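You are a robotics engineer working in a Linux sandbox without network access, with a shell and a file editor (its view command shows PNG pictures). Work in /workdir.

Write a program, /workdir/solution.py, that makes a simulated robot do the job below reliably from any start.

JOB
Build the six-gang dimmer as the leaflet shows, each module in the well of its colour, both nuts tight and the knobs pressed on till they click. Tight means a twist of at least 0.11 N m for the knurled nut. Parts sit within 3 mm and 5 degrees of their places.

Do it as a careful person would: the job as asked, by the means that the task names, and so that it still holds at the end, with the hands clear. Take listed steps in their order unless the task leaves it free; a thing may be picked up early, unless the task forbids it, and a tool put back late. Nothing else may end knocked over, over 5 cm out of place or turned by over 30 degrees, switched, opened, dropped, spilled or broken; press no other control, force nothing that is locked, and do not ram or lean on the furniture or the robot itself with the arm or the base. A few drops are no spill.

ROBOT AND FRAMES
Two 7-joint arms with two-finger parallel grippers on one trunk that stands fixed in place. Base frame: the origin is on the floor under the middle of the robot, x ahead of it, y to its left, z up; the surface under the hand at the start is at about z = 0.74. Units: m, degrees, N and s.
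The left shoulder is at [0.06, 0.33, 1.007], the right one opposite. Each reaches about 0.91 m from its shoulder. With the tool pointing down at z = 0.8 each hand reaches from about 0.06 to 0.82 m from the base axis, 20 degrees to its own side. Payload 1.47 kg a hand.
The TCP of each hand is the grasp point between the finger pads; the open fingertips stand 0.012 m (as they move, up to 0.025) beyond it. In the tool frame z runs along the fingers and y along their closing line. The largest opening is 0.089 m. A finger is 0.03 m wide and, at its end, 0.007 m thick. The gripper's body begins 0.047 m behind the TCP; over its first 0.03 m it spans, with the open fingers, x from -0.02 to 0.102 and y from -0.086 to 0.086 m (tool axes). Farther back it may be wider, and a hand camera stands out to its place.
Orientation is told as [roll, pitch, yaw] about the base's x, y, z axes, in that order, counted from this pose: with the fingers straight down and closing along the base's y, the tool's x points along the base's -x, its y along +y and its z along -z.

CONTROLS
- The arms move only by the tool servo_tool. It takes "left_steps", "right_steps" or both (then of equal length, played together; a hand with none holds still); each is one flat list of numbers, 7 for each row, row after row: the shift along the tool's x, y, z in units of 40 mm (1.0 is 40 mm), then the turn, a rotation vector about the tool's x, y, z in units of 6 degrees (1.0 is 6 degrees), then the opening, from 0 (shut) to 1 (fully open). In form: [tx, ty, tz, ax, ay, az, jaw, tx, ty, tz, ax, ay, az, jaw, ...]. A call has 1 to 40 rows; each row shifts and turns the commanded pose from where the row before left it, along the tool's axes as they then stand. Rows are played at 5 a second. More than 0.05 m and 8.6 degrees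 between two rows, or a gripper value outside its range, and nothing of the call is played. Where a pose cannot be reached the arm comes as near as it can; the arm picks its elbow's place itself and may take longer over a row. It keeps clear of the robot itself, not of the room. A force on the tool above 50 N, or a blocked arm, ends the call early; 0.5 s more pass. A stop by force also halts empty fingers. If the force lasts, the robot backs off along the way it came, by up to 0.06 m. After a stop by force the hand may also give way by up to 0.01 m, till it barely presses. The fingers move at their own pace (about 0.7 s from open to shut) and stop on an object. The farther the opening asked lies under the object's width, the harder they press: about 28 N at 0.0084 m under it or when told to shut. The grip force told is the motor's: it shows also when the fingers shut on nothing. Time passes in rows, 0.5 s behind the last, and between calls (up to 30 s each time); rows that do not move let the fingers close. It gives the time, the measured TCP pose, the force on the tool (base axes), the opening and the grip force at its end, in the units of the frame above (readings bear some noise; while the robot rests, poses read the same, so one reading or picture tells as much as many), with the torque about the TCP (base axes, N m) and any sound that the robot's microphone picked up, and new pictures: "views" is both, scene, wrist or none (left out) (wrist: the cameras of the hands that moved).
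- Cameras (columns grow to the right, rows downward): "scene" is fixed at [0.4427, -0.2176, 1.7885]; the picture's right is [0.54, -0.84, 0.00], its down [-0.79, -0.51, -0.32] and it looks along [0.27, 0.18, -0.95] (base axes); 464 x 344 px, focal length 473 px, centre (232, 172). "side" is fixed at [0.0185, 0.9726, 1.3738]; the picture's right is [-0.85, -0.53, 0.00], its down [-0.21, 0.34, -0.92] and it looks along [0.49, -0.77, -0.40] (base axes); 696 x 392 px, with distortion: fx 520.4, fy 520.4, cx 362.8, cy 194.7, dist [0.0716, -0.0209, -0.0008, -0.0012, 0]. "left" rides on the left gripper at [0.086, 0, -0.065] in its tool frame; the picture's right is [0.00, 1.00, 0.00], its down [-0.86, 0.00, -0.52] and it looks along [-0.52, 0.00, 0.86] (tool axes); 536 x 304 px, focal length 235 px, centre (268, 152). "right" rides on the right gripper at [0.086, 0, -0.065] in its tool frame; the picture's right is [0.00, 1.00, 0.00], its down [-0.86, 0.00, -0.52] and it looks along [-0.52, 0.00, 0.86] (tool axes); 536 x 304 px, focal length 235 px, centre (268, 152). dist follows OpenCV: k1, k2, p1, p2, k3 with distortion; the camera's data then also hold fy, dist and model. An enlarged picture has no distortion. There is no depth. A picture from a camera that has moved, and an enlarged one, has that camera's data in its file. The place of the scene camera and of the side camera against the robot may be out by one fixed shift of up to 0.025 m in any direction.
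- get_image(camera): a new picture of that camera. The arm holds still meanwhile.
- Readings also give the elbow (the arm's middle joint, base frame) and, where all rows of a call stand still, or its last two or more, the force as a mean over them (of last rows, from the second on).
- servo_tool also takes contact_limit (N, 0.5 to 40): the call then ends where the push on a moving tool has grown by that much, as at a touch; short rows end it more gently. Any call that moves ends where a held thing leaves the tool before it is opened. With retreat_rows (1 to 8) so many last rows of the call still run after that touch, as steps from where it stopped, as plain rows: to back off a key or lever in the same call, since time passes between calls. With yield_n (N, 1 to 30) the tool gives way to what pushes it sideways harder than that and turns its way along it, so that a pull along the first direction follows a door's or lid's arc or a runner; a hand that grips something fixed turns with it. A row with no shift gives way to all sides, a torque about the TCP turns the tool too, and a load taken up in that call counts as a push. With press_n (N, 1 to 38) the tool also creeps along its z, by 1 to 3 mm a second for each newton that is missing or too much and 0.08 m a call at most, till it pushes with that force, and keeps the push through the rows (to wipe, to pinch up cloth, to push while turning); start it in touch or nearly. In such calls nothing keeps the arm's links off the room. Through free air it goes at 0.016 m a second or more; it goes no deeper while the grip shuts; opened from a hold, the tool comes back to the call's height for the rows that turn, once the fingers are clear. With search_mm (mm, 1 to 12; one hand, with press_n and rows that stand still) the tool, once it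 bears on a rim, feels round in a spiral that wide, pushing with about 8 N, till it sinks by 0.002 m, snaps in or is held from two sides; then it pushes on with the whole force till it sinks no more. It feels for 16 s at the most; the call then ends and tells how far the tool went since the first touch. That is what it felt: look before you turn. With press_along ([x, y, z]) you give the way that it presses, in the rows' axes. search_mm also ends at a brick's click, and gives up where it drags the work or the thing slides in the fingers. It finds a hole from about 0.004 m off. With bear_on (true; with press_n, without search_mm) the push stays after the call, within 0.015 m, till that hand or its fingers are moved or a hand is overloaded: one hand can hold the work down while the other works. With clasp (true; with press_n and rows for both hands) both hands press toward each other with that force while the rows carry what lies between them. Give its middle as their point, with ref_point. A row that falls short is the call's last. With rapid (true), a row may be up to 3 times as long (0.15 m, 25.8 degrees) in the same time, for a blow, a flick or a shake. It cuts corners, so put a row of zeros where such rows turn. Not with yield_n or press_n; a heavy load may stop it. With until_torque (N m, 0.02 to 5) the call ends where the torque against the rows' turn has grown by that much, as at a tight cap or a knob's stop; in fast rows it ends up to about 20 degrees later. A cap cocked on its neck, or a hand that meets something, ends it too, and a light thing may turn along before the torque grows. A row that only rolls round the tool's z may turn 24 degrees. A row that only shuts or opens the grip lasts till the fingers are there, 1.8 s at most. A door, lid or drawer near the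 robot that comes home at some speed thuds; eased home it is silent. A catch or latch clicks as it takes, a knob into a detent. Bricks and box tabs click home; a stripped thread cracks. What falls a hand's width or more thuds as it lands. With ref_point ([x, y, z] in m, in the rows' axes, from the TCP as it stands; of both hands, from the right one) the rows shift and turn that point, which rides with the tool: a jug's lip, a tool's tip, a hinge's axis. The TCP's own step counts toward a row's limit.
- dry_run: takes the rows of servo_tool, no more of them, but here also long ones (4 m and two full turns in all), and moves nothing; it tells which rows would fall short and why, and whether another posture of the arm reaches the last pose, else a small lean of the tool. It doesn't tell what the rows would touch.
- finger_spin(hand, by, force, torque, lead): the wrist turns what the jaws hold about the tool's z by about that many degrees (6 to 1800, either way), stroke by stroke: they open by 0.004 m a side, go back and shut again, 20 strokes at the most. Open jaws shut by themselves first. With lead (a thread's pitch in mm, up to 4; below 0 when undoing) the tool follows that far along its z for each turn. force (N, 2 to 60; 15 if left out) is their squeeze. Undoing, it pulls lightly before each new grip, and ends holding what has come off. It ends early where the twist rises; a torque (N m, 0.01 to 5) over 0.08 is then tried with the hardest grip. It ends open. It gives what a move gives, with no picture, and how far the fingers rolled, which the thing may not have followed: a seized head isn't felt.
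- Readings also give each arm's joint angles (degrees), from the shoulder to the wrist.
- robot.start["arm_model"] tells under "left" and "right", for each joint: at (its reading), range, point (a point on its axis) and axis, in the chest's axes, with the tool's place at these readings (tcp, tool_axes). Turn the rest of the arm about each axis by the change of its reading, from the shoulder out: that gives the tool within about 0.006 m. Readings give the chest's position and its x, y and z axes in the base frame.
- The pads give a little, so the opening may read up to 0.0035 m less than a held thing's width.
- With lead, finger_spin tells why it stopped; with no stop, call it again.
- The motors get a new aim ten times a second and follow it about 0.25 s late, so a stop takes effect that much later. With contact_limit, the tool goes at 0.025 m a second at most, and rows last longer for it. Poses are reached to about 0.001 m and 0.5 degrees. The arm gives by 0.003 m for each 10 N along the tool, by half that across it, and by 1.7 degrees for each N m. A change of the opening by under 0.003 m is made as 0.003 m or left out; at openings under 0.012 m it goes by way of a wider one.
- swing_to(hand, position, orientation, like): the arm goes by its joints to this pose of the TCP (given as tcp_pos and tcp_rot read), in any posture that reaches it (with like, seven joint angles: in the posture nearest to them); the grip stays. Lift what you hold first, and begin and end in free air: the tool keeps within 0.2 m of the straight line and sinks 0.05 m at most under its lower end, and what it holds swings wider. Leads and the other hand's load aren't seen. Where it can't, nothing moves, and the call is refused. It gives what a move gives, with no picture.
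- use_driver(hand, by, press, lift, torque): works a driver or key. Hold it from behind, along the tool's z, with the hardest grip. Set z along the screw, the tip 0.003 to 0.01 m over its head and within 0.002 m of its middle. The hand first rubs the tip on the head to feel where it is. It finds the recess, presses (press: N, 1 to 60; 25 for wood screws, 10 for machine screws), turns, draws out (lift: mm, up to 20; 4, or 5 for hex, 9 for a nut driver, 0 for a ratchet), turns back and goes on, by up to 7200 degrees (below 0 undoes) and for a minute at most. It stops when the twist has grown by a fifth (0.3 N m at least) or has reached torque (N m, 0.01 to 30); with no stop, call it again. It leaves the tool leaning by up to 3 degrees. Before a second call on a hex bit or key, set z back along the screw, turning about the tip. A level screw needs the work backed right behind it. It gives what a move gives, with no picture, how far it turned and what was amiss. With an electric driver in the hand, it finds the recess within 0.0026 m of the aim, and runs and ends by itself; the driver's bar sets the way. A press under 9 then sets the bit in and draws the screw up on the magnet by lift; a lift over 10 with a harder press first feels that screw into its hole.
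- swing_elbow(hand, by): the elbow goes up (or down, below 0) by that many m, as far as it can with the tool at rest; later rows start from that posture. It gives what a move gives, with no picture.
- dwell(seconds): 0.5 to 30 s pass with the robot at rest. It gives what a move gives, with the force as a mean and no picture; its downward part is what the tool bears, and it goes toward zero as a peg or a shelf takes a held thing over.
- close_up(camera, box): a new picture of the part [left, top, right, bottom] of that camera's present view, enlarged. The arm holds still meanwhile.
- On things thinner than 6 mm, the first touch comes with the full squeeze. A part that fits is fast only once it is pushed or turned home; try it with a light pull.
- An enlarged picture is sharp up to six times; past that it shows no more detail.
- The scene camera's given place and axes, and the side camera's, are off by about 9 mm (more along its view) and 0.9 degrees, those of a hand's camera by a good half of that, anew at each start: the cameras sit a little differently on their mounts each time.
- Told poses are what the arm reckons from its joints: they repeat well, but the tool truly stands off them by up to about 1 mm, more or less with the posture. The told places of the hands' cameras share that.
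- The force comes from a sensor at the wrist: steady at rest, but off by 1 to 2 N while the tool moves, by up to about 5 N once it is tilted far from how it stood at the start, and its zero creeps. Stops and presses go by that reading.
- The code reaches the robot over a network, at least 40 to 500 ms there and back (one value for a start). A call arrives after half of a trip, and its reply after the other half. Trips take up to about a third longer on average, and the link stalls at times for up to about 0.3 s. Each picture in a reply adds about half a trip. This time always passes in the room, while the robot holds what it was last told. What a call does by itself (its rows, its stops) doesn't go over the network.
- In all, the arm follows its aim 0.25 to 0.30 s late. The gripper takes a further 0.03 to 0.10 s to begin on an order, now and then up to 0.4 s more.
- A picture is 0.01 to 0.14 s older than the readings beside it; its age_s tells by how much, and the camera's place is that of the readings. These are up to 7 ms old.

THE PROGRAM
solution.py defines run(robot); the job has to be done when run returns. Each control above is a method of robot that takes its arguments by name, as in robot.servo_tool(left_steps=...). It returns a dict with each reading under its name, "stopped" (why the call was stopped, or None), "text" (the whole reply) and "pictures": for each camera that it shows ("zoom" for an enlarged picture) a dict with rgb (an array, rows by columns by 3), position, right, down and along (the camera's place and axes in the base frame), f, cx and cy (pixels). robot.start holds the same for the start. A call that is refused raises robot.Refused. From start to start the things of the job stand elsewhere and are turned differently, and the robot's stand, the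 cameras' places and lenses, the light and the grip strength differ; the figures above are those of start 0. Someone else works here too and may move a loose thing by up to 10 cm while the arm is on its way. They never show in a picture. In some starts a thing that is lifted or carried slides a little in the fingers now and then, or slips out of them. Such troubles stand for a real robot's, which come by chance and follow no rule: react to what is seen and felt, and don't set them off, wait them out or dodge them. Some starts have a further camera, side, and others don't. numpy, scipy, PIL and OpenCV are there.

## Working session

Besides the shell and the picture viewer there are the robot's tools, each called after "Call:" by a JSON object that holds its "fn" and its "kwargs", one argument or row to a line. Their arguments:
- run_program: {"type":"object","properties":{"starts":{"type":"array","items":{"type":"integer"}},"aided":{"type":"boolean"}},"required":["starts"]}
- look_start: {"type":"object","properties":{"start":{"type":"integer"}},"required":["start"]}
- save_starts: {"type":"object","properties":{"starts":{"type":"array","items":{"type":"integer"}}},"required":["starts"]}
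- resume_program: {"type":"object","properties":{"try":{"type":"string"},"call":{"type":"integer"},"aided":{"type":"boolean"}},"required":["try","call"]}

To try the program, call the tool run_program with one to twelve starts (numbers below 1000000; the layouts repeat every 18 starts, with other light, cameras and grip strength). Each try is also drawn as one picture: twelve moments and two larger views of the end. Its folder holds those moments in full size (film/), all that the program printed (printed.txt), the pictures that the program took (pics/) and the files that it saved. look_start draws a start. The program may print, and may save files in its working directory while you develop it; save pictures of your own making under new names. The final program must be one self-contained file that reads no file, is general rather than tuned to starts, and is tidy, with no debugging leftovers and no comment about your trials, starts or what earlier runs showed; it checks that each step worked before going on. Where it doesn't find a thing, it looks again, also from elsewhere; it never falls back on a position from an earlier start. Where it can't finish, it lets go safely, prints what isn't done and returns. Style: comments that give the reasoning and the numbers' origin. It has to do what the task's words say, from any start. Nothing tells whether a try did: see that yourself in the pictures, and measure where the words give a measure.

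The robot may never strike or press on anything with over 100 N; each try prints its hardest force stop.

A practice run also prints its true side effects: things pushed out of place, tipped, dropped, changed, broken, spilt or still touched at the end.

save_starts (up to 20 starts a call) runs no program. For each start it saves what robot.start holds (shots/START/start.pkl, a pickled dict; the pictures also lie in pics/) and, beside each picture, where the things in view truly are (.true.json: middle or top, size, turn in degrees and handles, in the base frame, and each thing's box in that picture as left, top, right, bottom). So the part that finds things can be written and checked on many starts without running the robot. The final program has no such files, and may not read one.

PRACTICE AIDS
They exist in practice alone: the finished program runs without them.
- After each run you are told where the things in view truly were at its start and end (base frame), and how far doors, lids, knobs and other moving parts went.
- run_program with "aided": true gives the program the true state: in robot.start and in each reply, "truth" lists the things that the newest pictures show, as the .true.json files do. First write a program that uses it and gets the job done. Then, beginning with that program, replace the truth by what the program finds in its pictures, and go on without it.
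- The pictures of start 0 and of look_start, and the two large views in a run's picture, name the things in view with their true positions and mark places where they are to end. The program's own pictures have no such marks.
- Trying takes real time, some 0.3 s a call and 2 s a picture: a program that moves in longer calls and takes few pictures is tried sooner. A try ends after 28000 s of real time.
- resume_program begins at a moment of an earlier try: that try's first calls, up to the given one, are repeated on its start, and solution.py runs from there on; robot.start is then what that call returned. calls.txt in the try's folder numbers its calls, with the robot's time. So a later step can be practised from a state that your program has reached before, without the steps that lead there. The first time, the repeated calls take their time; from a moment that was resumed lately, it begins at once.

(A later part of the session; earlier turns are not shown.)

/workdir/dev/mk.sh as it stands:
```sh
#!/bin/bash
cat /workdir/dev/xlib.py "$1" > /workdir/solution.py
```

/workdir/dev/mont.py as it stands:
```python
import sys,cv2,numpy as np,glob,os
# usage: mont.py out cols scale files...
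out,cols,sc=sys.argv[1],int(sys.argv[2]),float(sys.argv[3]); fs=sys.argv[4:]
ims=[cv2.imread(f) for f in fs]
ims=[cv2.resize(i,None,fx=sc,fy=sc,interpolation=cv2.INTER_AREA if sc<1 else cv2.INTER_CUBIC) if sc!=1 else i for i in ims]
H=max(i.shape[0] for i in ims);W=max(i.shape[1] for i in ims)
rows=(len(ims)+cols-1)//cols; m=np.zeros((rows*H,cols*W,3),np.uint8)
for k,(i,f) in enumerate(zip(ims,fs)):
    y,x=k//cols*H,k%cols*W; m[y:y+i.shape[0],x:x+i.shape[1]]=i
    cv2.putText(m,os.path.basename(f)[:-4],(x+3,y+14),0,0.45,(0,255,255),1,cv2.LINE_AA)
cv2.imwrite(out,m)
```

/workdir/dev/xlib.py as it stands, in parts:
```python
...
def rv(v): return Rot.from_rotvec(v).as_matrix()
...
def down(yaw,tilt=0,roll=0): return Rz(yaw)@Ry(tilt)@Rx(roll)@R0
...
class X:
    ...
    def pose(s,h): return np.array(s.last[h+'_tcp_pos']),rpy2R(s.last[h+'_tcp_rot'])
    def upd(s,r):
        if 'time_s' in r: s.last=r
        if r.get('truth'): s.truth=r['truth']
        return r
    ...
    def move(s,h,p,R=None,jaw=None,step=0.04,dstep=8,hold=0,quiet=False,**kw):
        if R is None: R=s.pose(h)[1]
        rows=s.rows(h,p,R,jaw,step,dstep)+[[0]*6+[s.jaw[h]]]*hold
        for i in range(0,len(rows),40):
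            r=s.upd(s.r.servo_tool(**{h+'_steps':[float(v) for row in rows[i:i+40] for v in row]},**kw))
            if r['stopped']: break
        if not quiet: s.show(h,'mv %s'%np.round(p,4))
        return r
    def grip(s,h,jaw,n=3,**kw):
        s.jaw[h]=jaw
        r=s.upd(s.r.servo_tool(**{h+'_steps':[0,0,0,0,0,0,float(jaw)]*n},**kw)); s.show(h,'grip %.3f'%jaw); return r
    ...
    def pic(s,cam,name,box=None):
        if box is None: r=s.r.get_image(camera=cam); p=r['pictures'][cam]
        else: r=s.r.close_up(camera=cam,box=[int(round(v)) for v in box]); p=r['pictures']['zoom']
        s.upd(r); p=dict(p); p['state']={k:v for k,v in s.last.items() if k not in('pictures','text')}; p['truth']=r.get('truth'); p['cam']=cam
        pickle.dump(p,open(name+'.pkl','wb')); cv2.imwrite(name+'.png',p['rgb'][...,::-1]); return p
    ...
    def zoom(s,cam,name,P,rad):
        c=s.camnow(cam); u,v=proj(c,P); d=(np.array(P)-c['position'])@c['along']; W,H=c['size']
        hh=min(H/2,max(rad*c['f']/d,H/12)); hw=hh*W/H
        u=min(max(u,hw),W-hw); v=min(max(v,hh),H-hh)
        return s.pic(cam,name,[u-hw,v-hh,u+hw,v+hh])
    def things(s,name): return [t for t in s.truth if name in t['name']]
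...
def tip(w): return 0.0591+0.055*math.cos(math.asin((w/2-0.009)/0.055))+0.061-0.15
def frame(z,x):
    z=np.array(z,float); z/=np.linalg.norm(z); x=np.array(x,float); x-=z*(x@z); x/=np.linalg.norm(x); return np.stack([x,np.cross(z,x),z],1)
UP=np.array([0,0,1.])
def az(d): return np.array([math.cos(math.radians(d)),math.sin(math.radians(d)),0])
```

```bash
cd /workdir/runs/009_start0; sed -n 12,32p printed.txt | sed 's/\["[lr].* joints allow.*//' | cut -c1-260; python3 ../../dev/mont.py /tmp/a.png 3 0.9 a?.png b?.png c?.png
```

```text
[{'name': 'dimmer module', 'centre': [0.696, -0.157, 0.762], 'size': [0.027, 0.038, 0.045], 'yaw': -91.0, 'tilt': 0, 'foot_top_z': [0.74, 0.785]}, {'name': 'dimmer module', 'centre': [0.746, -0.217, 0.762], 'size': [0.027, 0.038, 0.045], 'yaw': 164.0, 'tilt': 
23.1 r mv [ 0.4  -0.35  1.  ] | [0.4004, -0.3502, 0.9999] [-0.1, 0.1, -89.8] F [0.1, 0.3, 0.0] T [-0.04, 0.01, -0.01] w 0.0439 0.0 q [126, 37, -139, 136, 24, 75, -116]  
25.6 l mv [0.6  0.2  0.92] | [0.5996, 0.2012, 0.9204] [0.1, -0.2, 65.0] F [0.2, 0.4, 0.2] T [-0.04, 0.02, 0.0] w 0.0528 0.0 q [55, 26, -50, 100, 22, 64, -116]  
27.8 l mv [0.7127 0.171  0.8446] | [0.708, 0.1705, 0.8482] [-0.1, 43.0, 65.0] F [0.1, -0.2, 0.2] T [0.02, -0.01, -0.08] w 0.0528 0.1 q [4, 75, -19, 25, 56, 102, -118]  ['left hand out of reach, approached as far as the arm can: row 6 (row 6: the arm is stretch
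30.1 l mv [0.7127 0.171  0.8076] | [0.7083, 0.1725, 0.8236] [-0.1, 44.3, 65.1] F [-0.3, 0.0, -0.3] T [-0.03, -0.04, -0.04] w 0.0528 0.0 q [1, 80, -11, 20, 50, 101, -117]  ['left hand out of reach, approached as far as the arm can: row 1 (row 1: the arm is stre
36.7 l mv [0.7127 0.171  0.7966] | [0.7085, 0.1707, 0.7987] [0.0, 44.7, 65.4] F [0.3, -0.1, -0.2] T [0.02, 0.01, -0.11] w 0.0528 0.2 q [-7, 80, 29, 26, 12, 93, -113] stopped in row 28 (left hand): the force on the tool changed by as much as was asked; the comm
38.1 l mv [0.7085 0.1707 0.7999] | [0.7078, 0.1709, 0.7995] [-0.1, 44.7, 64.8] F [0.5, -0.1, -0.2] T [-0.02, -0.04, -0.05] w 0.0528 0.1 q [-5, 83, 30, 21, 11, 95, -112]  
40.2 l grip 0.450 | [0.7079, 0.1711, 0.7998] [-0.2, 44.9, 64.8] F [0.0, -0.1, -0.1] T [-0.03, -0.01, -0.07] w 0.0472 22.1 q [-6, 83, 30, 22, 11, 95, -112]  
41.3 l mv [0.7079 0.1711 0.8398] | [0.708, 0.1709, 0.8083] [-0.2, 44.9, 64.8] F [0.2, -0.3, -1.8] T [0.04, -0.01, -0.09] w 0.0472 22.1 q [-6, 82, 30, 22, 12, 96, -112]  ['left hand out of reach, approached as far as the arm can: row 2 (row 2: the arm is stretc
44.2 l mv [0.6057 0.0234 0.8383] | [0.6049, 0.0243, 0.8378] [0.2, 44.9, 90.1] F [0.1, -0.2, -2.2] T [-0.03, -0.02, -0.07] w 0.0472 22.8 q [-15, 40, 40, 104, 34, 35, -102]  
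46.4 l mv [0.6057 0.0234 0.8193] | [0.6054, 0.0235, 0.8199] [0.2, 44.8, 90.0] F [0.3, -0.2, -2.0] T [0.0, 0.0, -0.09] w 0.0472 22.3 q [-14, 42, 39, 104, 34, 33, -103]  
48.5 l mv [0.6057 0.0234 0.8163] | [0.6065, 0.0234, 0.8155] [0.3, 44.8, 90.1] F [0.4, -0.5, -1.9] T [0.05, -0.01, -0.1] w 0.0472 22.0 q [-14, 43, 39, 104, 34, 33, -104]  
50.2 l grip 0.586 | [0.6063, 0.023, 0.8165] [-0.1, 45.1, 89.8] F [-0.1, -0.5, 0.0] T [0.03, -0.04, -0.06] w 0.0516 0.1 q [-14, 43, 40, 104, 34, 33, -104]  
[{'name': 'faceplate', 'centre': [0.607, 0.019, 0.784], 'size': [0.163, 0.163, 0.006], 'yaw': -90.0, 'tilt': 9, 'foot_top_z': [0.768, 0.8]}, {'name': 'plate rest', 'centre': [0.71, 0.166, 0.758], 'size': [0.114, 0.1, 0.036], 'yaw': -115.0, 'tilt': 0, 'foot_top
[{'name': 'faceplate', 'centre': [0.607, 0.019, 0.784], 'size': [0.163, 0.163, 0.006], 'yaw': -90.0, 'tilt': 9, 'foot_top_z': [0.768, 0.8]}, {'name': 'plate rest', 'centre': [0.71, 0.166, 0.758], 'size': [0.114, 0.1, 0.036], 'yaw': -115.0, 'tilt': 0, 'foot_top
51.8 l mv [0.6057 0.0234 0.8783] | [0.6053, 0.0236, 0.8779] [-0.4, 44.6, 90.0] F [-0.1, -0.2, -0.4] T [-0.03, -0.06, -0.04] w 0.0516 0.0 q [-16, 35, 41, 104, 34, 38, -99]  
55.1 l mv [0.45 0.35 1.  ] | [0.4506, 0.3506, 0.9989] [0.3, -0.1, -180.0] F [0.3, 0.0, -0.2] T [-0.01, 0.02, 0.0] w 0.0516 0.0 q [-37, -19, 30, 128, 10, 69, -12]  
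57.5 r mv [ 0.5822 -0.1076  0.85  ] | [0.5819, -0.1072, 0.8504] [-0.2, -0.3, -89.9] F [0.2, 0.1, 0.1] T [-0.01, 0.02, 0.0] w 0.0341 0.0 q [68, 39, -54, 100, 36, 60, -90]  
60.1 r mv [ 0.5822 -0.1076  0.7671] | [0.5826, -0.108, 0.7678] [0.0, 0.5, -89.8] F [0.1, 0.0, -0.2] T [0.01, 0.02, 0.01] w 0.0341 0.0 q [63, 46, -48, 102, 44, 51, -95]  
62.0 r grip 0.090 | [0.5825, -0.1081, 0.7677] [0.0, 0.5, -89.8] F [0.0, 0.0, -0.2] T [-0.01, 0.0, 0.0] w 0.0175 24.0 q [63, 46, -48, 102, 44, 51, -95]  
63.3 r mv [ 0.5822 -0.1076  0.85  ] | [0.5818, -0.1069, 0.8494] [0.0, -0.2, -89.7] F [-0.2, 0.5, -0.5] T [-0.07, -0.02, 0.0] w 0.0175 24.1 q [68, 39, -54, 101, 36, 60, -90]  
```

View /tmp/a.png

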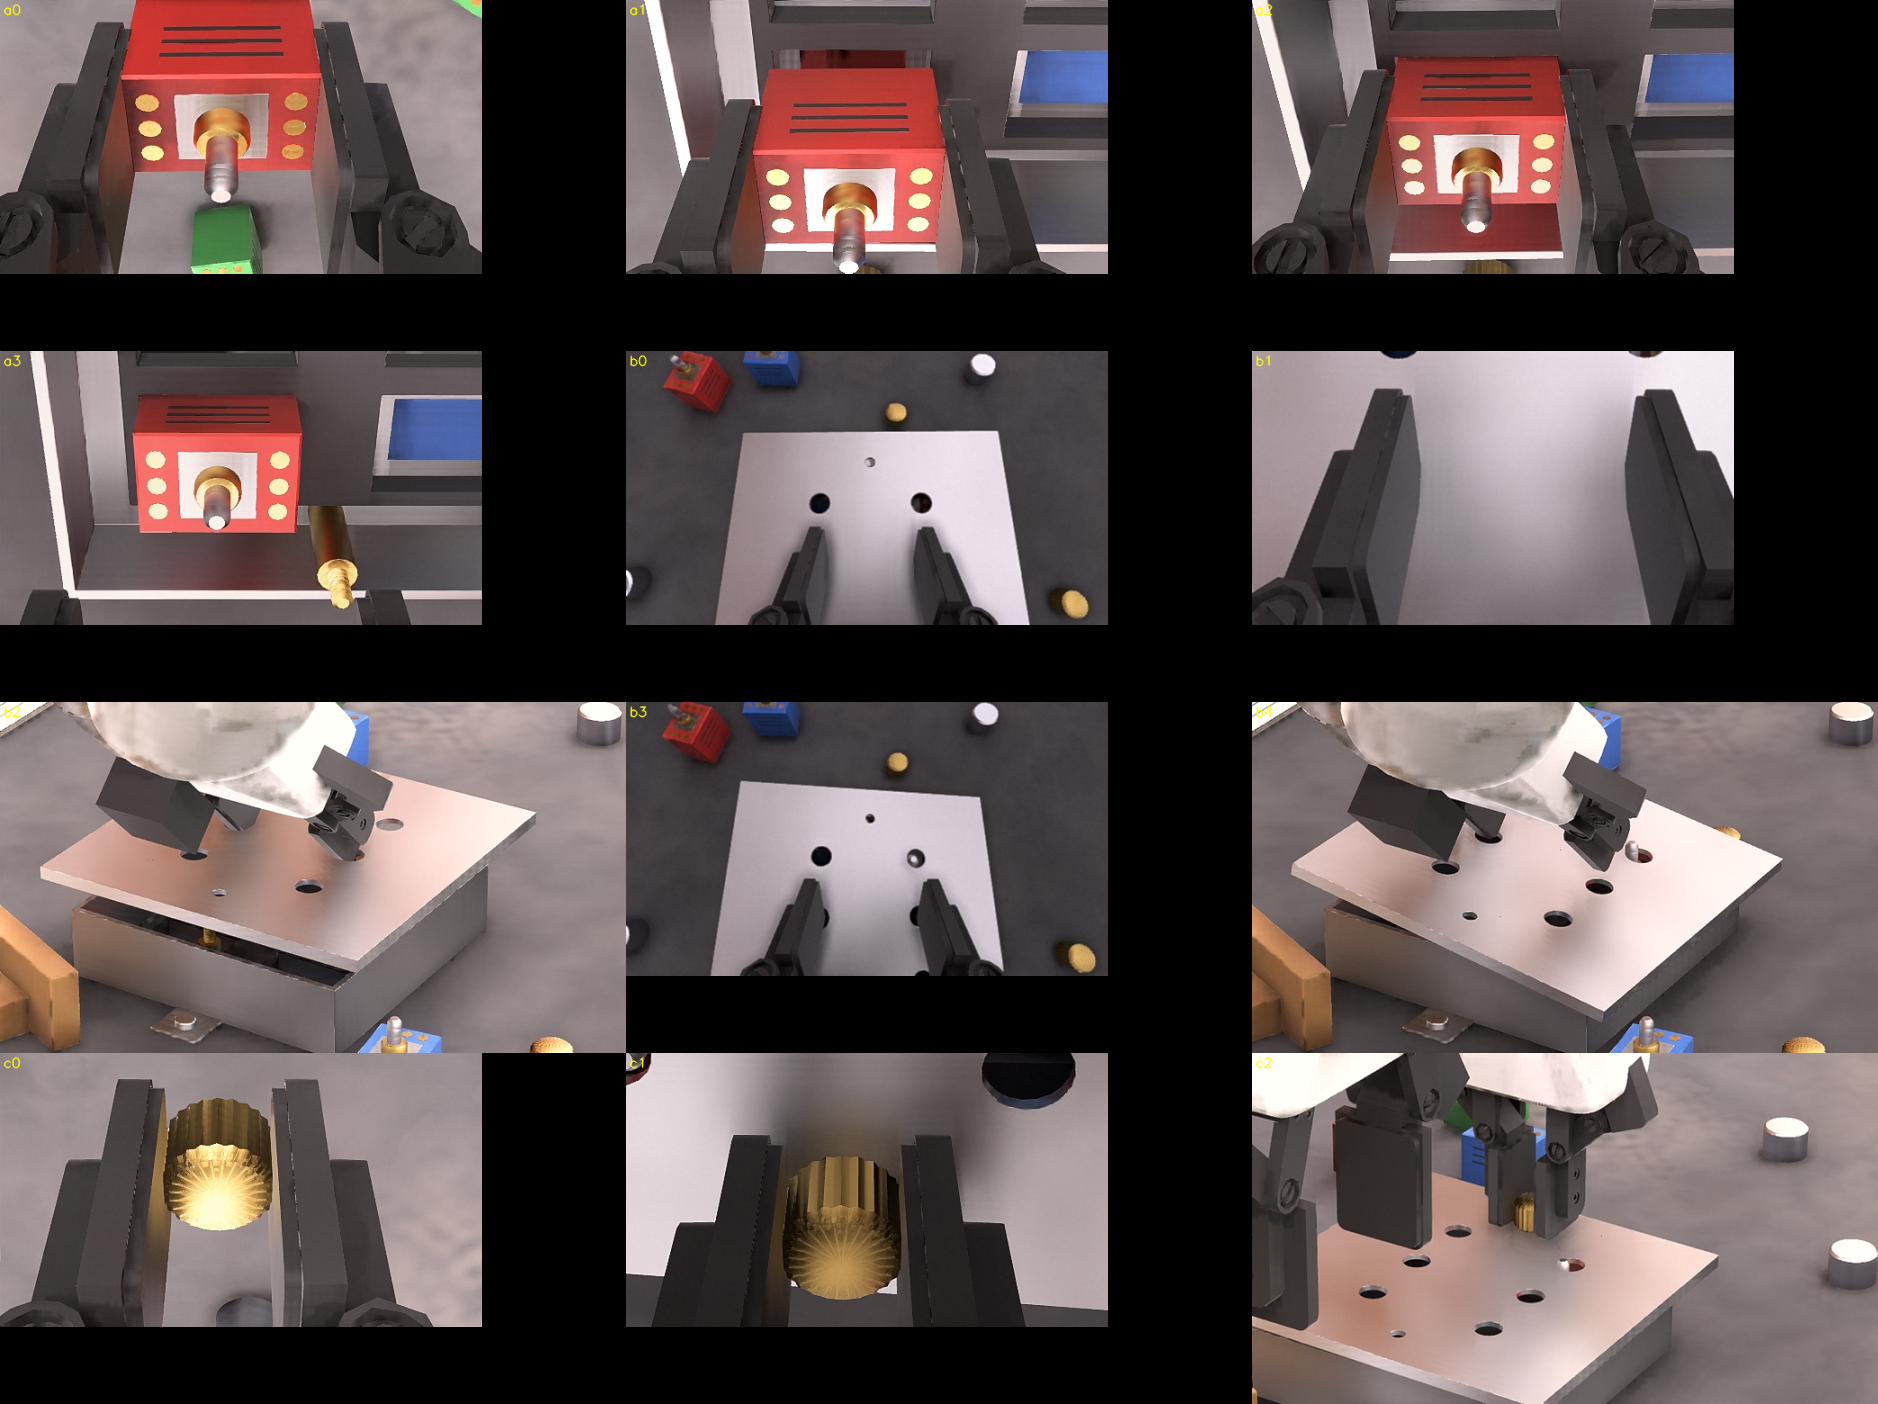

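```bash
cd /workdir/dev; cat > e5.py <<'EOF'
def run(robot):
    x=X(robot); h='right'; R=down(-90)
    x.move('left',[0.35,0.42,1.05],down(30),quiet=True)
    x.move(h,[0.58,-0.05,0.86],R,quiet=True)
    p0,Rc=x.pose(h); pc=p0.copy()
    def step(t,a=(0,0,0),n=1,hold=0,tag='',**kw):
        nonlocal pc,Rc
        rows=[]
        for i in range(n):
            rows+=list(Rc.T@np.array(t)/n/40)+[v/6/n for v in a]+[1.0]; pc=pc+np.array(t)/1e3/n; Rc=Rc@rv(np.radians(a)/n)
        rows+=[0,0,0,0,0,0,1.0]*hold
        t0=x.last['time_s']
        r=x.upd(robot.servo_tool(right_steps=[float(v) for v in rows],**kw)); p,Rm=x.pose(h)
        print(tag,t,a,n,hold,'dt %.1f'%(r['time_s']-t0),'cmd',np.round((pc-p0)*1e3,1),'err',np.round((p-pc)*1e3,1),np.round(np.degrees(Rot.from_matrix(Rm@Rc.T).as_rotvec()),1),r['right_force'])
    for i in range(3): step([0,0,0])
    x.upd(robot.dwell(seconds=2)); print(x.pose(h)[0]-p0)
    for i in range(6): step([0.2,0,0])
    for i in range(4): step([-0.3,0.3,0])
    for i in range(3): step([0,0,-1])
    for i in range(3): step([0,0,-10],n=2)
    for i in range(3): step([0,0,10],n=5,hold=3)
    for i in range(3): step([0,0,-10],n=5,contact_limit=4,tag='cl')
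    step([0,0,30])
    for i in range(2):
        step([40,0,0]); step([0,0,0]); step([-40,0,0],hold=4);step([0,0,0])
    for i in range(4): step([0,0,0],(0.2,0,0))
    for i in range(2): step([0,0,0],(0,0,8))
    for i in range(2): step([0,0,0],(0,0,-8),hold=2)
EOF
./mk.sh e5.py
```

```text
(no output)
```

Call:
{"fn": "run_program", "kwargs": {
  "starts": [0]
}}

```text
start 0: the program ran to its end; ended at 55 s after 45 calls; force stops 0; side effects: none; picture: runs/010_start0/film.png
truly, at the start (base frame, m): dimmer module middle [0.696, -0.157, 0.762], turned -91.0 degrees; dimmer module middle [0.746, -0.217, 0.762], turned 164.0 degrees; dimmer module middle [0.762, -0.135, 0.762], turned -15.0 degrees; dimmer module middle [0.652, -0.234, 0.762], turned 109.0 degrees; dimmer module middle [0.711, -0.409, 0.762], turned -151.0 degrees; dimmer module middle [0.499, 0.111, 0.762], turned 8.0 degrees; faceplate middle [0.71, 0.166, 0.775], turned -115.0 degrees; knurled nut middle [0.582, -0.107, 0.747], turned -75.0 degrees; knurled nut middle [0.457, 0.05, 0.747], turned 106.0 degrees; dimmer knob middle [0.591, -0.269, 0.748], turned -36.0 degrees; dimmer knob middle [0.793, 0.038, 0.748], turned -28.0 degrees; dimmer knob middle [0.5, -0.156, 0.748], turned 20.0 degrees; dimmer knob middle [0.721, 0.291, 0.748], turned -48.0 degrees; dimmer knob middle [0.815, 0.353, 0.748], turned 112.0 degrees; dimmer knob middle [0.551, 0.213, 0.748], turned 53.0 degrees; plate rest middle [0.71, 0.166, 0.758], turned -115.0 degrees
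truly, at the end (base frame, m): dimmer module middle [0.696, -0.157, 0.762], turned -91.0 degrees; dimmer module middle [0.746, -0.217, 0.762], turned 164.0 degrees; dimmer module middle [0.762, -0.135, 0.762], turned -15.0 degrees; dimmer module middle [0.652, -0.234, 0.762], turned 109.0 degrees; dimmer module middle [0.711, -0.409, 0.762], turned -151.0 degrees; dimmer module middle [0.499, 0.111, 0.762], turned 8.0 degrees; faceplate middle [0.71, 0.166, 0.775], turned -115.0 degrees; knurled nut middle [0.582, -0.107, 0.747], turned -75.0 degrees; knurled nut middle [0.457, 0.05, 0.747], turned 106.0 degrees; dimmer knob middle [0.591, -0.269, 0.748], turned -36.0 degrees; dimmer knob middle [0.793, 0.038, 0.748], turned -28.0 degrees; dimmer knob middle [0.5, -0.156, 0.748], turned 20.0 degrees; dimmer knob middle [0.721, 0.291, 0.748], turned -48.0 degrees; dimmer knob middle [0.815, 0.353, 0.748], turned 112.0 degrees; dimmer knob middle [0.551, 0.213, 0.748], turned 53.0 degrees; plate rest middle [0.71, 0.166, 0.758], turned -115.0 degrees
1, -0.1]
 [0, 0, 10] (0, 0, 0) 5 3 dt 2.3 cmd [  0.    1.2 -23. ] err [ 0.4 -0.5  0.2] [-0.  -0.1  0.2] [0.0, 0.1, -0.1]
 [0, 0, 10] (0, 0, 0) 5 3 dt 2.3 cmd [  0.    1.2 -13. ] err [-0.1 -0.9  0.3] [0.  0.  0.2] [0.1, -0.1, 0.0]
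 [0, 0, 10] (0, 0, 0) 5 3 dt 2.2 cmd [ 0.   1.2 -3. ] err [ 0.2 -0.8  0.3] [0.  0.  0.2] [0.1, -0.1, -0.2]
cl [0, 0, -10] (0, 0, 0) 5 0 dt 1.7 cmd [  0.    1.2 -13. ] err [ 0.1 -0.7  0.2] [0.  0.  0.2] [0.0, 0.1, 0.1]
cl [0, 0, -10] (0, 0, 0) 5 0 dt 1.7 cmd [  0.    1.2 -23. ] err [ 0.1 -0.7  1. ] [0.  0.  0.2] [0.1, 0.0, 0.2]
cl [0, 0, -10] (0, 0, 0) 5 0 dt 1.6 cmd [  0.    1.2 -33. ] err [ 0.1 -1.   0.4] [0.  0.  0.2] [0.0, 0.1, 0.2]
 [0, 0, 30] (0, 0, 0) 1 0 dt 0.9 cmd [ 0.   1.2 -3. ] err [-0.1 -1.2  0.8] [-0.  -0.1  0.2] [-0.1, 0.0, 0.1]
 [40, 0, 0] (0, 0, 0) 1 0 dt 0.9 cmd [40.   1.2 -3. ] err [-0.2 -0.2  0. ] [-0.1  0.1  0.2] [0.2, 0.3, 0.0]
 [0, 0, 0] (0, 0, 0) 1 0 dt 0.9 cmd [40.   1.2 -3. ] err [-0.1 -0.7  0.1] [-0.  -0.1  0.2] [-0.1, 0.1, -0.2]
 [-40, 0, 0] (0, 0, 0) 1 4 dt 1.7 cmd [ 0.   1.2 -3. ] err [ 0.3 -1.3  0.3] [0.  0.  0.2] [-0.1, -0.1, 0.0]
 [0, 0, 0] (0, 0, 0) 1 0 dt 0.8 cmd [ 0.   1.2 -3. ] err [ 0.3 -1.3  0.3] [0.  0.  0.2] [0.1, -0.1, -0.1]
 [40, 0, 0] (0, 0, 0) 1 0 dt 1.1 cmd [40.   1.2 -3. ] err [ 0.3 -1.3 -0.3] [-0.1  0.   0.2] [-0.2, -0.1, 0.0]
 [0, 0, 0] (0, 0, 0) 1 0 dt 0.9 cmd [40.   1.2 -3. ] err [ 0.1 -0.9 -0.1] [-0.  -0.1  0.2] [-0.2, 0.0, 0.0]
 [-40, 0, 0] (0, 0, 0) 1 4 dt 1.7 cmd [ 0.   1.2 -3. ] err [ 0.  -0.6  0.5] [0.  0.  0.2] [0.1, 0.1, 0.1]
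 [0, 0, 0] (0, 0, 0) 1 0 dt 0.9 cmd [ 0.   1.2 -3. ] err [ 0.  -0.6  0.6] [0.  0.  0.2] [0.0, 0.0, 0.0]
 [0, 0, 0] (0.2, 0, 0) 1 0 dt 0.8 cmd [ 0.   1.2 -3. ] err [ 0.  -0.6  0.6] [ 0.  -0.2  0.2] [0.0, 0.2, 0.0]
 [0, 0, 0] (0.2, 0, 0) 1 0 dt 1.0 cmd [ 0.   1.2 -3. ] err [-0.1 -0.6  0.4] [-0.3 -0.   0.2] [0.0, 0.0, 0.0]
 [0, 0, 0] (0.2, 0, 0) 1 0 dt 0.8 cmd [ 0.   1.2 -3. ] err [ 0.1 -0.5  0.6] [0.1 0.  0.2] [0.2, 0.1, 0.0]
 [0, 0, 0] (0.2, 0, 0) 1 0 dt 0.9 cmd [ 0.   1.2 -3. ] err [ 0.1 -0.6  0.6] [ 0.1 -0.2  0.2] [0.1, 0.1, -0.1]
 [0, 0, 0] (0, 0, 8) 1 0 dt 0.9 cmd [ 0.   1.2 -3. ] err [ 0.3 -0.4  0.7] [-0.1  0.2  0.1] [-0.2, -0.1, 0.0]
 [0, 0, 0] (0, 0, 8) 1 0 dt 0.9 cmd [ 0.   1.2 -3. ] err [ 0.4 -0.2  0.7] [0.2 0.2 0.4] [-0.2, 0.2, 0.0]
 [0, 0, 0] (0, 0, -8) 1 2 dt 1.3 cmd [ 0.   1.2 -3. ] err [ 0.3 -0.2  0.4] [0.  0.2 0.2] [0.0, 0.0, 0.1]
 [0, 0, 0] (0, 0, -8) 1 2 dt 1.2 cmd [ 0.   1.2 -3. ] err [-0.1 -0.2  0.3] [-0.2  0.2 -0. ] [0.1, 0.0, -0.1]
```

```bash
cd /workdir/runs; cat $(ls -d 0* | tail -1)/printed.txt
```

```text
 [0, 0, 0] (0, 0, 0) 1 0 dt 0.9 cmd [0. 0. 0.] err [-0.3 -0.5  0. ] [0.  0.  0.2] [0.2, 0.1, -0.2]
 [0, 0, 0] (0, 0, 0) 1 0 dt 0.9 cmd [0. 0. 0.] err [-0.3 -0.5  0. ] [0.  0.  0.2] [0.1, 0.0, 0.0]
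 [0, 0, 0] (0, 0, 0) 1 0 dt 0.9 cmd [0. 0. 0.] err [-0.3 -0.5  0. ] [0.  0.  0.2] [0.1, 0.0, -0.1]
[-0.0003 -0.0005  0.    ]
 [0.2, 0, 0] (0, 0, 0) 1 0 dt 0.9 cmd [0.2 0.  0. ] err [-0.2 -0.7  0.2] [0.  0.  0.2] [0.0, 0.0, -0.2]
 [0.2, 0, 0] (0, 0, 0) 1 0 dt 0.9 cmd [0.4 0.  0. ] err [-0.4 -0.6  0.2] [0.  0.  0.2] [0.0, 0.0, -0.1]
 [0.2, 0, 0] (0, 0, 0) 1 0 dt 0.9 cmd [0.6 0.  0. ] err [-0.3 -0.1  0.2] [0.  0.  0.2] [0.0, 0.0, -0.2]
 [0.2, 0, 0] (0, 0, 0) 1 0 dt 0.8 cmd [0.8 0.  0. ] err [-0.4 -0.2  0.3] [0.  0.  0.2] [0.0, 0.0, -0.1]
 [0.2, 0, 0] (0, 0, 0) 1 0 dt 0.9 cmd [1. 0. 0.] err [ 0.1 -1.1  0.2] [0.  0.  0.2] [0.1, 0.0, 0.1]
 [0.2, 0, 0] (0, 0, 0) 1 0 dt 0.9 cmd [1.2 0.  0. ] err [-0.2 -1.1  0.2] [0.  0.  0.2] [0.1, 0.0, 0.0]
 [-0.3, 0.3, 0] (0, 0, 0) 1 0 dt 0.8 cmd [0.9 0.3 0. ] err [ 0.2 -1.4  0.2] [0.  0.  0.2] [0.1, 0.1, -0.1]
 [-0.3, 0.3, 0] (0, 0, 0) 1 0 dt 0.9 cmd [0.6 0.6 0. ] err [-0.1 -0.5  0.3] [0.  0.  0.2] [0.1, 0.0, 0.1]
 [-0.3, 0.3, 0] (0, 0, 0) 1 0 dt 0.9 cmd [0.3 0.9 0. ] err [ 0.3 -0.8  0.3] [0.  0.  0.2] [0.0, 0.1, 0.1]
 [-0.3, 0.3, 0] (0, 0, 0) 1 0 dt 1.0 cmd [0.  1.2 0. ] err [-0.1 -0.4  0.4] [0.  0.  0.2] [0.2, -0.1, 0.0]
 [0, 0, -1] (0, 0, 0) 1 0 dt 0.9 cmd [ 0.   1.2 -1. ] err [ 0.1 -0.4  0.1] [0.  0.  0.2] [0.0, -0.1, -0.2]
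 [0, 0, -1] (0, 0, 0) 1 0 dt 0.8 cmd [ 0.   1.2 -2. ] err [ 0.1 -0.4  0.2] [0.  0.  0.2] [0.1, -0.1, -0.1]
 [0, 0, -1] (0, 0, 0) 1 0 dt 0.9 cmd [ 0.   1.2 -3. ] err [ 0.1 -0.5  1.2] [0.  0.  0.2] [0.1, -0.1, -0.2]
 [0, 0, -10] (0, 0, 0) 2 0 dt 1.1 cmd [  0.    1.2 -13. ] err [-0.6 -0.8  0.5] [0.  0.  0.2] [-0.2, 0.1, 0.1]
 [0, 0, -10] (0, 0, 0) 2 0 dt 1.1 cmd [  0.    1.2 -23. ] err [ 0.  -0.8  0. ] [0.  0.  0.2] [0.0, -0.1, 0.0]
 [0, 0, -10] (0, 0, 0) 2 0 dt 1.1 cmd [  0.    1.2 -33. ] err [ 0.2 -0.9  0.9] [0.  0.  0.2] [0.0, -0.1, -0.1]
 [0, 0, 10] (0, 0, 0) 5 3 dt 2.3 cmd [  0.    1.2 -23. ] err [ 0.4 -0.5  0.2] [-0.  -0.1  0.2] [0.0, 0.1, -0.1]
 [0, 0, 10] (0, 0, 0) 5 3 dt 2.3 cmd [  0.    1.2 -13. ] err [-0.1 -0.9  0.3] [0.  0.  0.2] [0.1, -0.1, 0.0]
 [0, 0, 10] (0, 0, 0) 5 3 dt 2.2 cmd [ 0.   1.2 -3. ] err [ 0.2 -0.8  0.3] [0.  0.  0.2] [0.1, -0.1, -0.2]
cl [0, 0, -10] (0, 0, 0) 5 0 dt 1.7 cmd [  0.    1.2 -13. ] err [ 0.1 -0.7  0.2] [0.  0.  0.2] [0.0, 0.1, 0.1]
cl [0, 0, -10] (0, 0, 0) 5 0 dt 1.7 cmd [  0.    1.2 -23. ] err [ 0.1 -0.7  1. ] [0.  0.  0.2] [0.1, 0.0, 0.2]
cl [0, 0, -10] (0, 0, 0) 5 0 dt 1.6 cmd [  0.    1.2 -33. ] err [ 0.1 -1.   0.4] [0.  0.  0.2] [0.0, 0.1, 0.2]
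 [0, 0, 30] (0, 0, 0) 1 0 dt 0.9 cmd [ 0.   1.2 -3. ] err [-0.1 -1.2  0.8] [-0.  -0.1  0.2] [-0.1, 0.0, 0.1]
 [40, 0, 0] (0, 0, 0) 1 0 dt 0.9 cmd [40.   1.2 -3. ] err [-0.2 -0.2  0. ] [-0.1  0.1  0.2] [0.2, 0.3, 0.0]
 [0, 0, 0] (0, 0, 0) 1 0 dt 0.9 cmd [40.   1.2 -3. ] err [-0.1 -0.7  0.1] [-0.  -0.1  0.2] [-0.1, 0.1, -0.2]
 [-40, 0, 0] (0, 0, 0) 1 4 dt 1.7 cmd [ 0.   1.2 -3. ] err [ 0.3 -1.3  0.3] [0.  0.  0.2] [-0.1, -0.1, 0.0]
 [0, 0, 0] (0, 0, 0) 1 0 dt 0.8 cmd [ 0.   1.2 -3. ] err [ 0.3 -1.3  0.3] [0.  0.  0.2] [0.1, -0.1, -0.1]
 [40, 0, 0] (0, 0, 0) 1 0 dt 1.1 cmd [40.   1.2 -3. ] err [ 0.3 -1.3 -0.3] [-0.1  0.   0.2] [-0.2, -0.1, 0.0]
 [0, 0, 0] (0, 0, 0) 1 0 dt 0.9 cmd [40.   1.2 -3. ] err [ 0.1 -0.9 -0.1] [-0.  -0.1  0.2] [-0.2, 0.0, 0.0]
 [-40, 0, 0] (0, 0, 0) 1 4 dt 1.7 cmd [ 0.   1.2 -3. ] err [ 0.  -0.6  0.5] [0.  0.  0.2] [0.1, 0.1, 0.1]
 [0, 0, 0] (0, 0, 0) 1 0 dt 0.9 cmd [ 0.   1.2 -3. ] err [ 0.  -0.6  0.6] [0.  0.  0.2] [0.0, 0.0, 0.0]
 [0, 0, 0] (0.2, 0, 0) 1 0 dt 0.8 cmd [ 0.   1.2 -3. ] err [ 0.  -0.6  0.6] [ 0.  -0.2  0.2] [0.0, 0.2, 0.0]
 [0, 0, 0] (0.2, 0, 0) 1 0 dt 1.0 cmd [ 0.   1.2 -3. ] err [-0.1 -0.6  0.4] [-0.3 -0.   0.2] [0.0, 0.0, 0.0]
 [0, 0, 0] (0.2, 0, 0) 1 0 dt 0.8 cmd [ 0.   1.2 -3. ] err [ 0.1 -0.5  0.6] [0.1 0.  0.2] [0.2, 0.1, 0.0]
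 [0, 0, 0] (0.2, 0, 0) 1 0 dt 0.9 cmd [ 0.   1.2 -3. ] err [ 0.1 -0.6  0.6] [ 0.1 -0.2  0.2] [0.1, 0.1, -0.1]
 [0, 0, 0] (0, 0, 8) 1 0 dt 0.9 cmd [ 0.   1.2 -3. ] err [ 0.3 -0.4  0.7] [-0.1  0.2  0.1] [-0.2, -0.1, 0.0]
 [0, 0, 0] (0, 0, 8) 1 0 dt 0.9 cmd [ 0.   1.2 -3. ] err [ 0.4 -0.2  0.7] [0.2 0.2 0.4] [-0.2, 0.2, 0.0]
 [0, 0, 0] (0, 0, -8) 1 2 dt 1.3 cmd [ 0.   1.2 -3. ] err [ 0.3 -0.2  0.4] [0.  0.2 0.2] [0.0, 0.0, 0.1]
 [0, 0, 0] (0, 0, -8) 1 2 dt 1.2 cmd [ 0.   1.2 -3. ] err [-0.1 -0.2  0.3] [-0.2  0.2 -0. ] [0.1, 0.0, -0.1]
```

```bash
cd /workdir
python3 dev/mont.py /tmp/a.png 3 1 $(for s in 1 2 4 5 6 7 8 9 10 13 14 15 17 36 5002; do echo shots/$s/pics/000_right.png; done)
```

```text
(no output)
```

View /tmp/a.png

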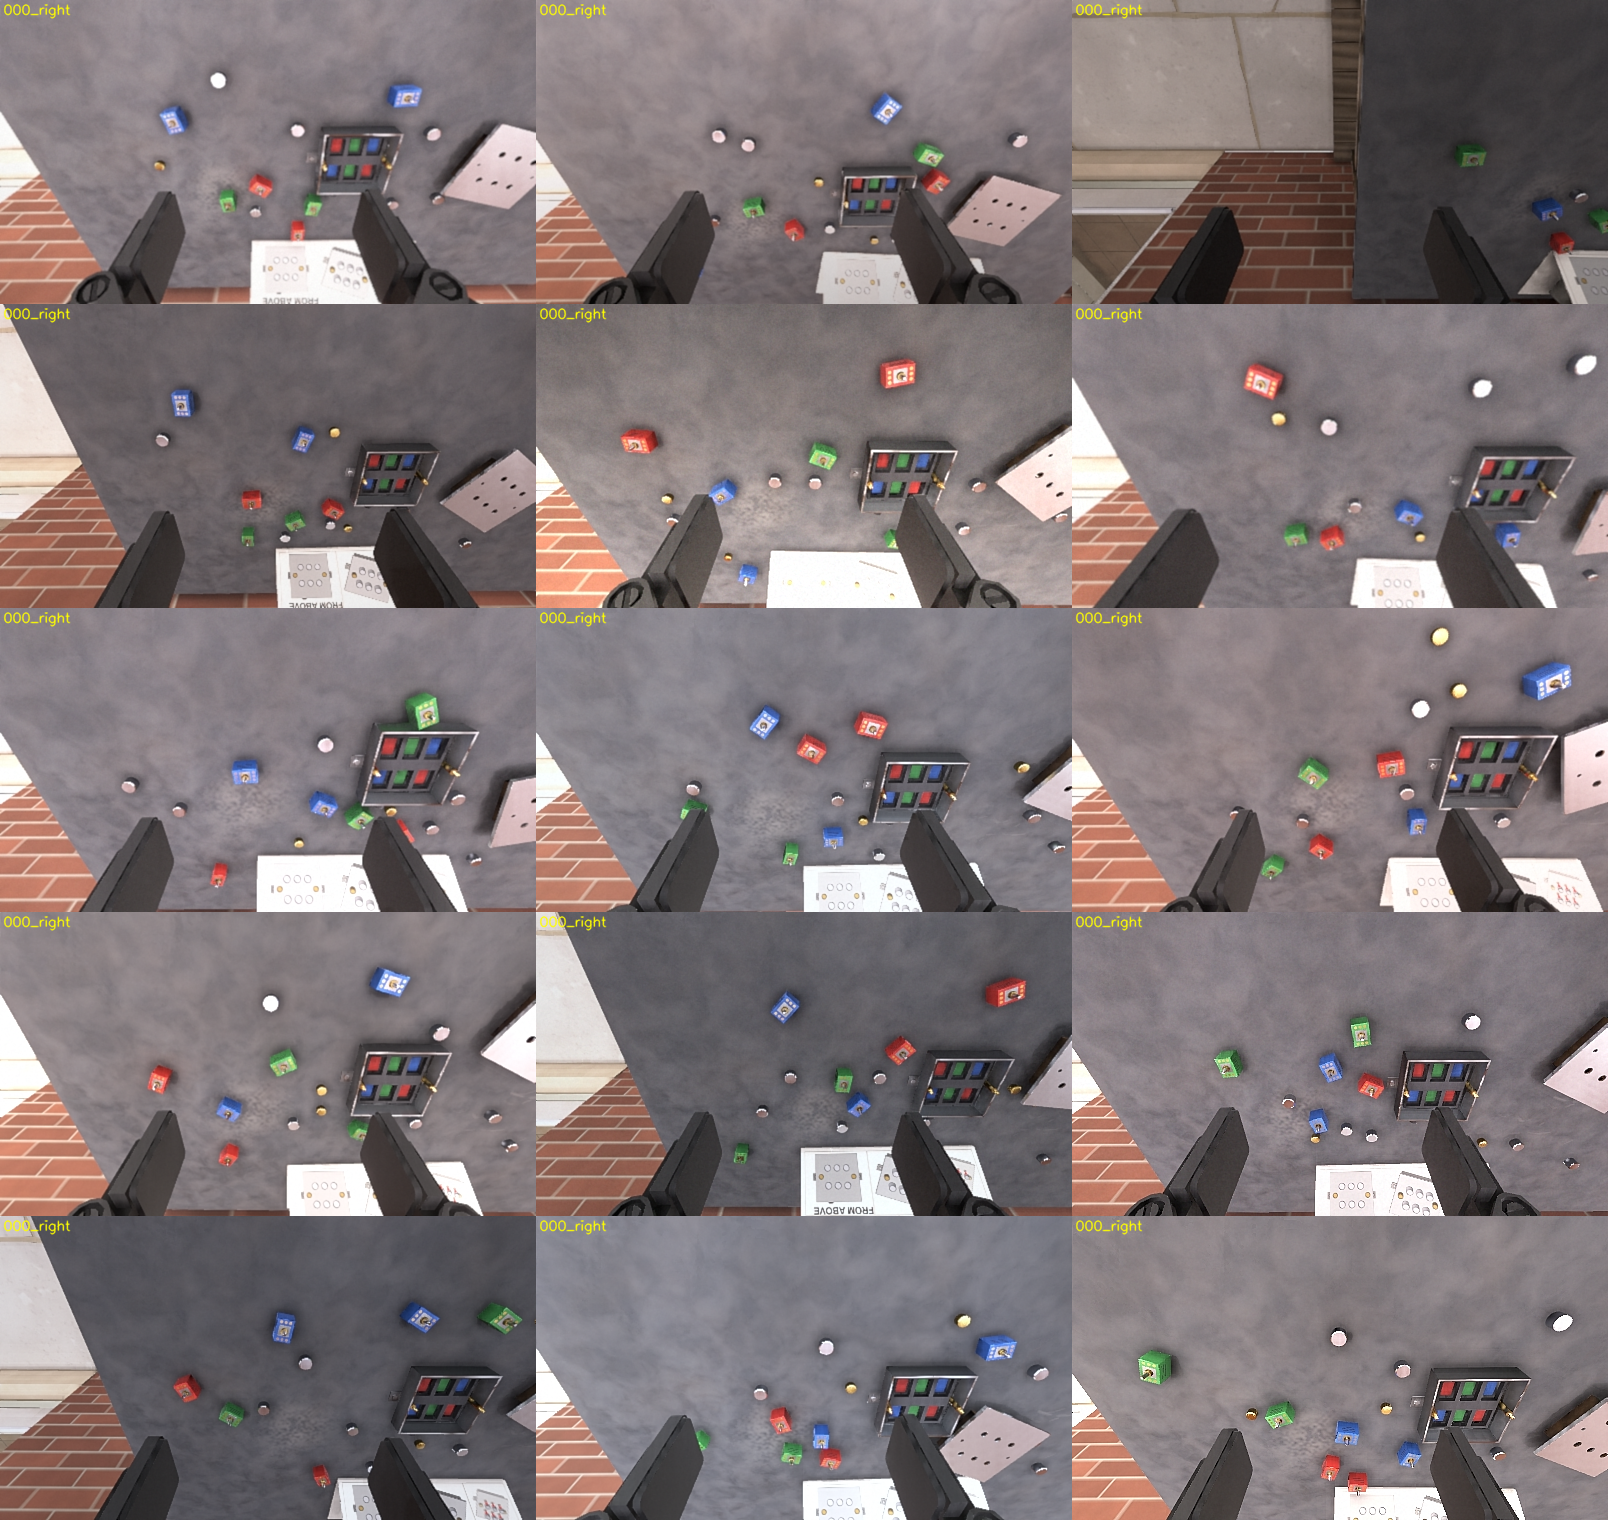

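```bash
cd /workdir/dev; cat > xl2.py <<'EOF'
W=0.0888
def hand(a,t=0):
    A=az(a); s,c=math.sin(math.radians(t)),math.cos(math.radians(t)); return frame(A*s-UP*c,A*c+UP*s)
class Y(X):
    """as X, but rows start from the commanded pose"""
    def __init__(s,robot):
        X.__init__(s,robot); s.aim={h:s.pose(h) for h in('left','right')}; s.k={h:1 for h in s.aim}
    def rows(s,h,p,R,jaw=None,step=0.04,dstep=8,n=None,frm=None): return X.rows(s,h,p,R,jaw,step,dstep,n,s.aim[h])
    def move(s,h,p,R=None,**kw):
        if R is None: R=s.aim[h][1]
        p=np.array(p,float); p0=s.aim[h][0]; r=X.move(s,h,p,R,**kw); m,Rm=s.pose(h)
        if r['stopped']:
            d=(p-p0)/np.linalg.norm(p-p0); s.aim[h]=(p0+d*((m-p0)@d),R)
        elif 'out of reach' in r['text'] or 'press_n' in kw: s.sync(h)
        else:
            s.k[h]=min(s.k[h]+1,6); g=1/s.k[h]
            s.aim[h]=(p+g*(m-p),rv(g*Rot.from_matrix(Rm@R.T).as_rotvec())@R)
        return r
    def sync(s,h): s.aim[h]=s.pose(h); s.k[h]=1
    def show(s,h,tag=''):
        r=s.last
        extra=[l for l in r['text'].split('\n') if not l.startswith(('time_s','left_','right_','chest')) and 'joints allow' not in l and l!=r['stopped']]
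        print('%.1f'%r['time_s'],h[0],tag,'|',r[h+'_tcp_pos'],r[h+'_tcp_rot'],'F',r[h+'_force'],'T',r[h+'_wrist_torque'],'w',r[h+'_grip_width'],r[h+'_grasp_force'],(r['stopped'] or '')[:70],extra or '')
    def tell(s,name): print([(t['centre'],t['yaw'],t['tilt']) for t in s.things(name) if 'rest' not in t['name'] and abs(t['centre'][0]-.61)<.09 and abs(t['centre'][1]-.02)<.09])
EOF
cat > mk2.sh <<'EOF'
#!/bin/bash
cat /workdir/dev/xlib.py /workdir/dev/xl2.py "$1" > /workdir/solution.py
EOF
chmod +x mk2.sh
cat > e6.py <<'EOF'
def run(robot):
    x=Y(robot); h='right'
    x.move('left',[0.35,0.42,1.05],down(60))
    for M,yaw,T in [([0.6515,-0.234,0.74],109-180,[0.58,-0.0155,0.7435]),([0.696,-0.157,0.74],-91,[0.64,-0.0155,0.7435])]:
        M=np.array(M); T=np.array(T); R=down(yaw); zt=0.014+tip(0.038)
        x.move(h,M+[0,0,0.11],R,jaw=0.052/W); x.move(h,M+[0,0,zt],R); x.grip(h,0.028/W,4)
        x.move(h,M+[0,0,0.11],R); R=down(-90)
        if yaw==-91: T=T+[0.0012,0.0012,0]
        x.move(h,T+[0,0,0.11],R); x.move(h,T+[0,0,zt+0.014],R)
        x.move(h,T+[0,0,zt-0.004],R,step=0.002,contact_limit=4); print('bottom z',x.pose(h)[0][2]-zt)
        if x.pose(h)[0][2]-zt>0.748:
            x.move(h,x.aim[h][0],R,press_n=8,search_mm=3); print('bottom z',x.pose(h)[0][2]-zt)
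        x.grip(h,0.044/W,3); x.move(h,x.aim[h][0]+[0,0,0.07],R); x.zoom(h,'a%d'%yaw,T+[0,0,0.03],0.03); x.tell('module')
    x.move(h,[0.4,-0.35,1.0],R)
    C=np.array([0.7104,0.1662,0.778]); h='left'
    x.move(h,[0.6,0.2,0.92],hand(-40),jaw=0.053/W); x.move(h,[0.6,0.2,0.92],hand(65))
    R=hand(65,45)
    def at(z,w=0.051): return C+[0,0,z]-R@[-0.015,0,tip(w)]
    x.move(h,at(0.04),R); x.move(h,at(0.003),R)
    x.move(h,at(-0.008),R,step=0.001,contact_limit=2.5)
    x.move(h,x.aim[h][0]+[0,0,0.0012],R); x.grip(h,0.040/W,5)
    p,Rg=x.pose(h); c=p+Rg@[-0.015,0,tip(0.047)]; c[2]=0.778; off=Rg.T@(c-p)
    x.move(h,p+[0,0,0.05],R,step=0.01)
    B=np.array([0.610,0.020,0.7765])
    for a in(65,25,-15,-55,-90):
        R2=hand(a,45); x.move(h,B+[0,0,0.05]-R2@off,R2,step=0.02,dstep=5)
    x.move(h,B+[0,0,0.021]-R2@off,R2); x.pic(h,'b0'); x.tell('plate')
    x.move(h,B+[0,0,0.018]-R2@off,R2,step=0.001,contact_limit=2.5)
    x.grip(h,0.052/W,4); x.pic(h,'b3');x.zoom('side','b4',B,0.07); x.tell('plate')
    x.move(h,B+[0,0,0.08]-R2@off,R2)
    x.move(h,[0.4,0.4,1.0],hand(-90))
    h='right'; N=np.array([0.5822,-0.1076,0.74]); R=down(-90); zt=0.002+tip(0.018)
    x.move(h,N+[0,0,0.11],R,jaw=0.034/W); x.move(h,N+[0,0,zt],R); x.grip(h,0.008/W,4)
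    x.move(h,N+[0,0,0.11],R); x.zoom(h,'c0',x.pose(h)[0]+[0,0,-0.018],0.02)
    S=np.array([0.610,-0.041,0.7857]); x.move(h,S+[0,0,0.05],R); x.move(h,S+[0,0,zt+0.003],R)
    x.zoom('side','c1',S,0.02)
    x.move(h,S+[0,0,zt-0.008],R,step=0.001,contact_limit=3); print('nut bottom',x.pose(h)[0][2]-zt); x.zoom('side','c2',S,0.02); x.tell('nut')
EOF
./mk2.sh e6.py
```

```text
(no output)
```

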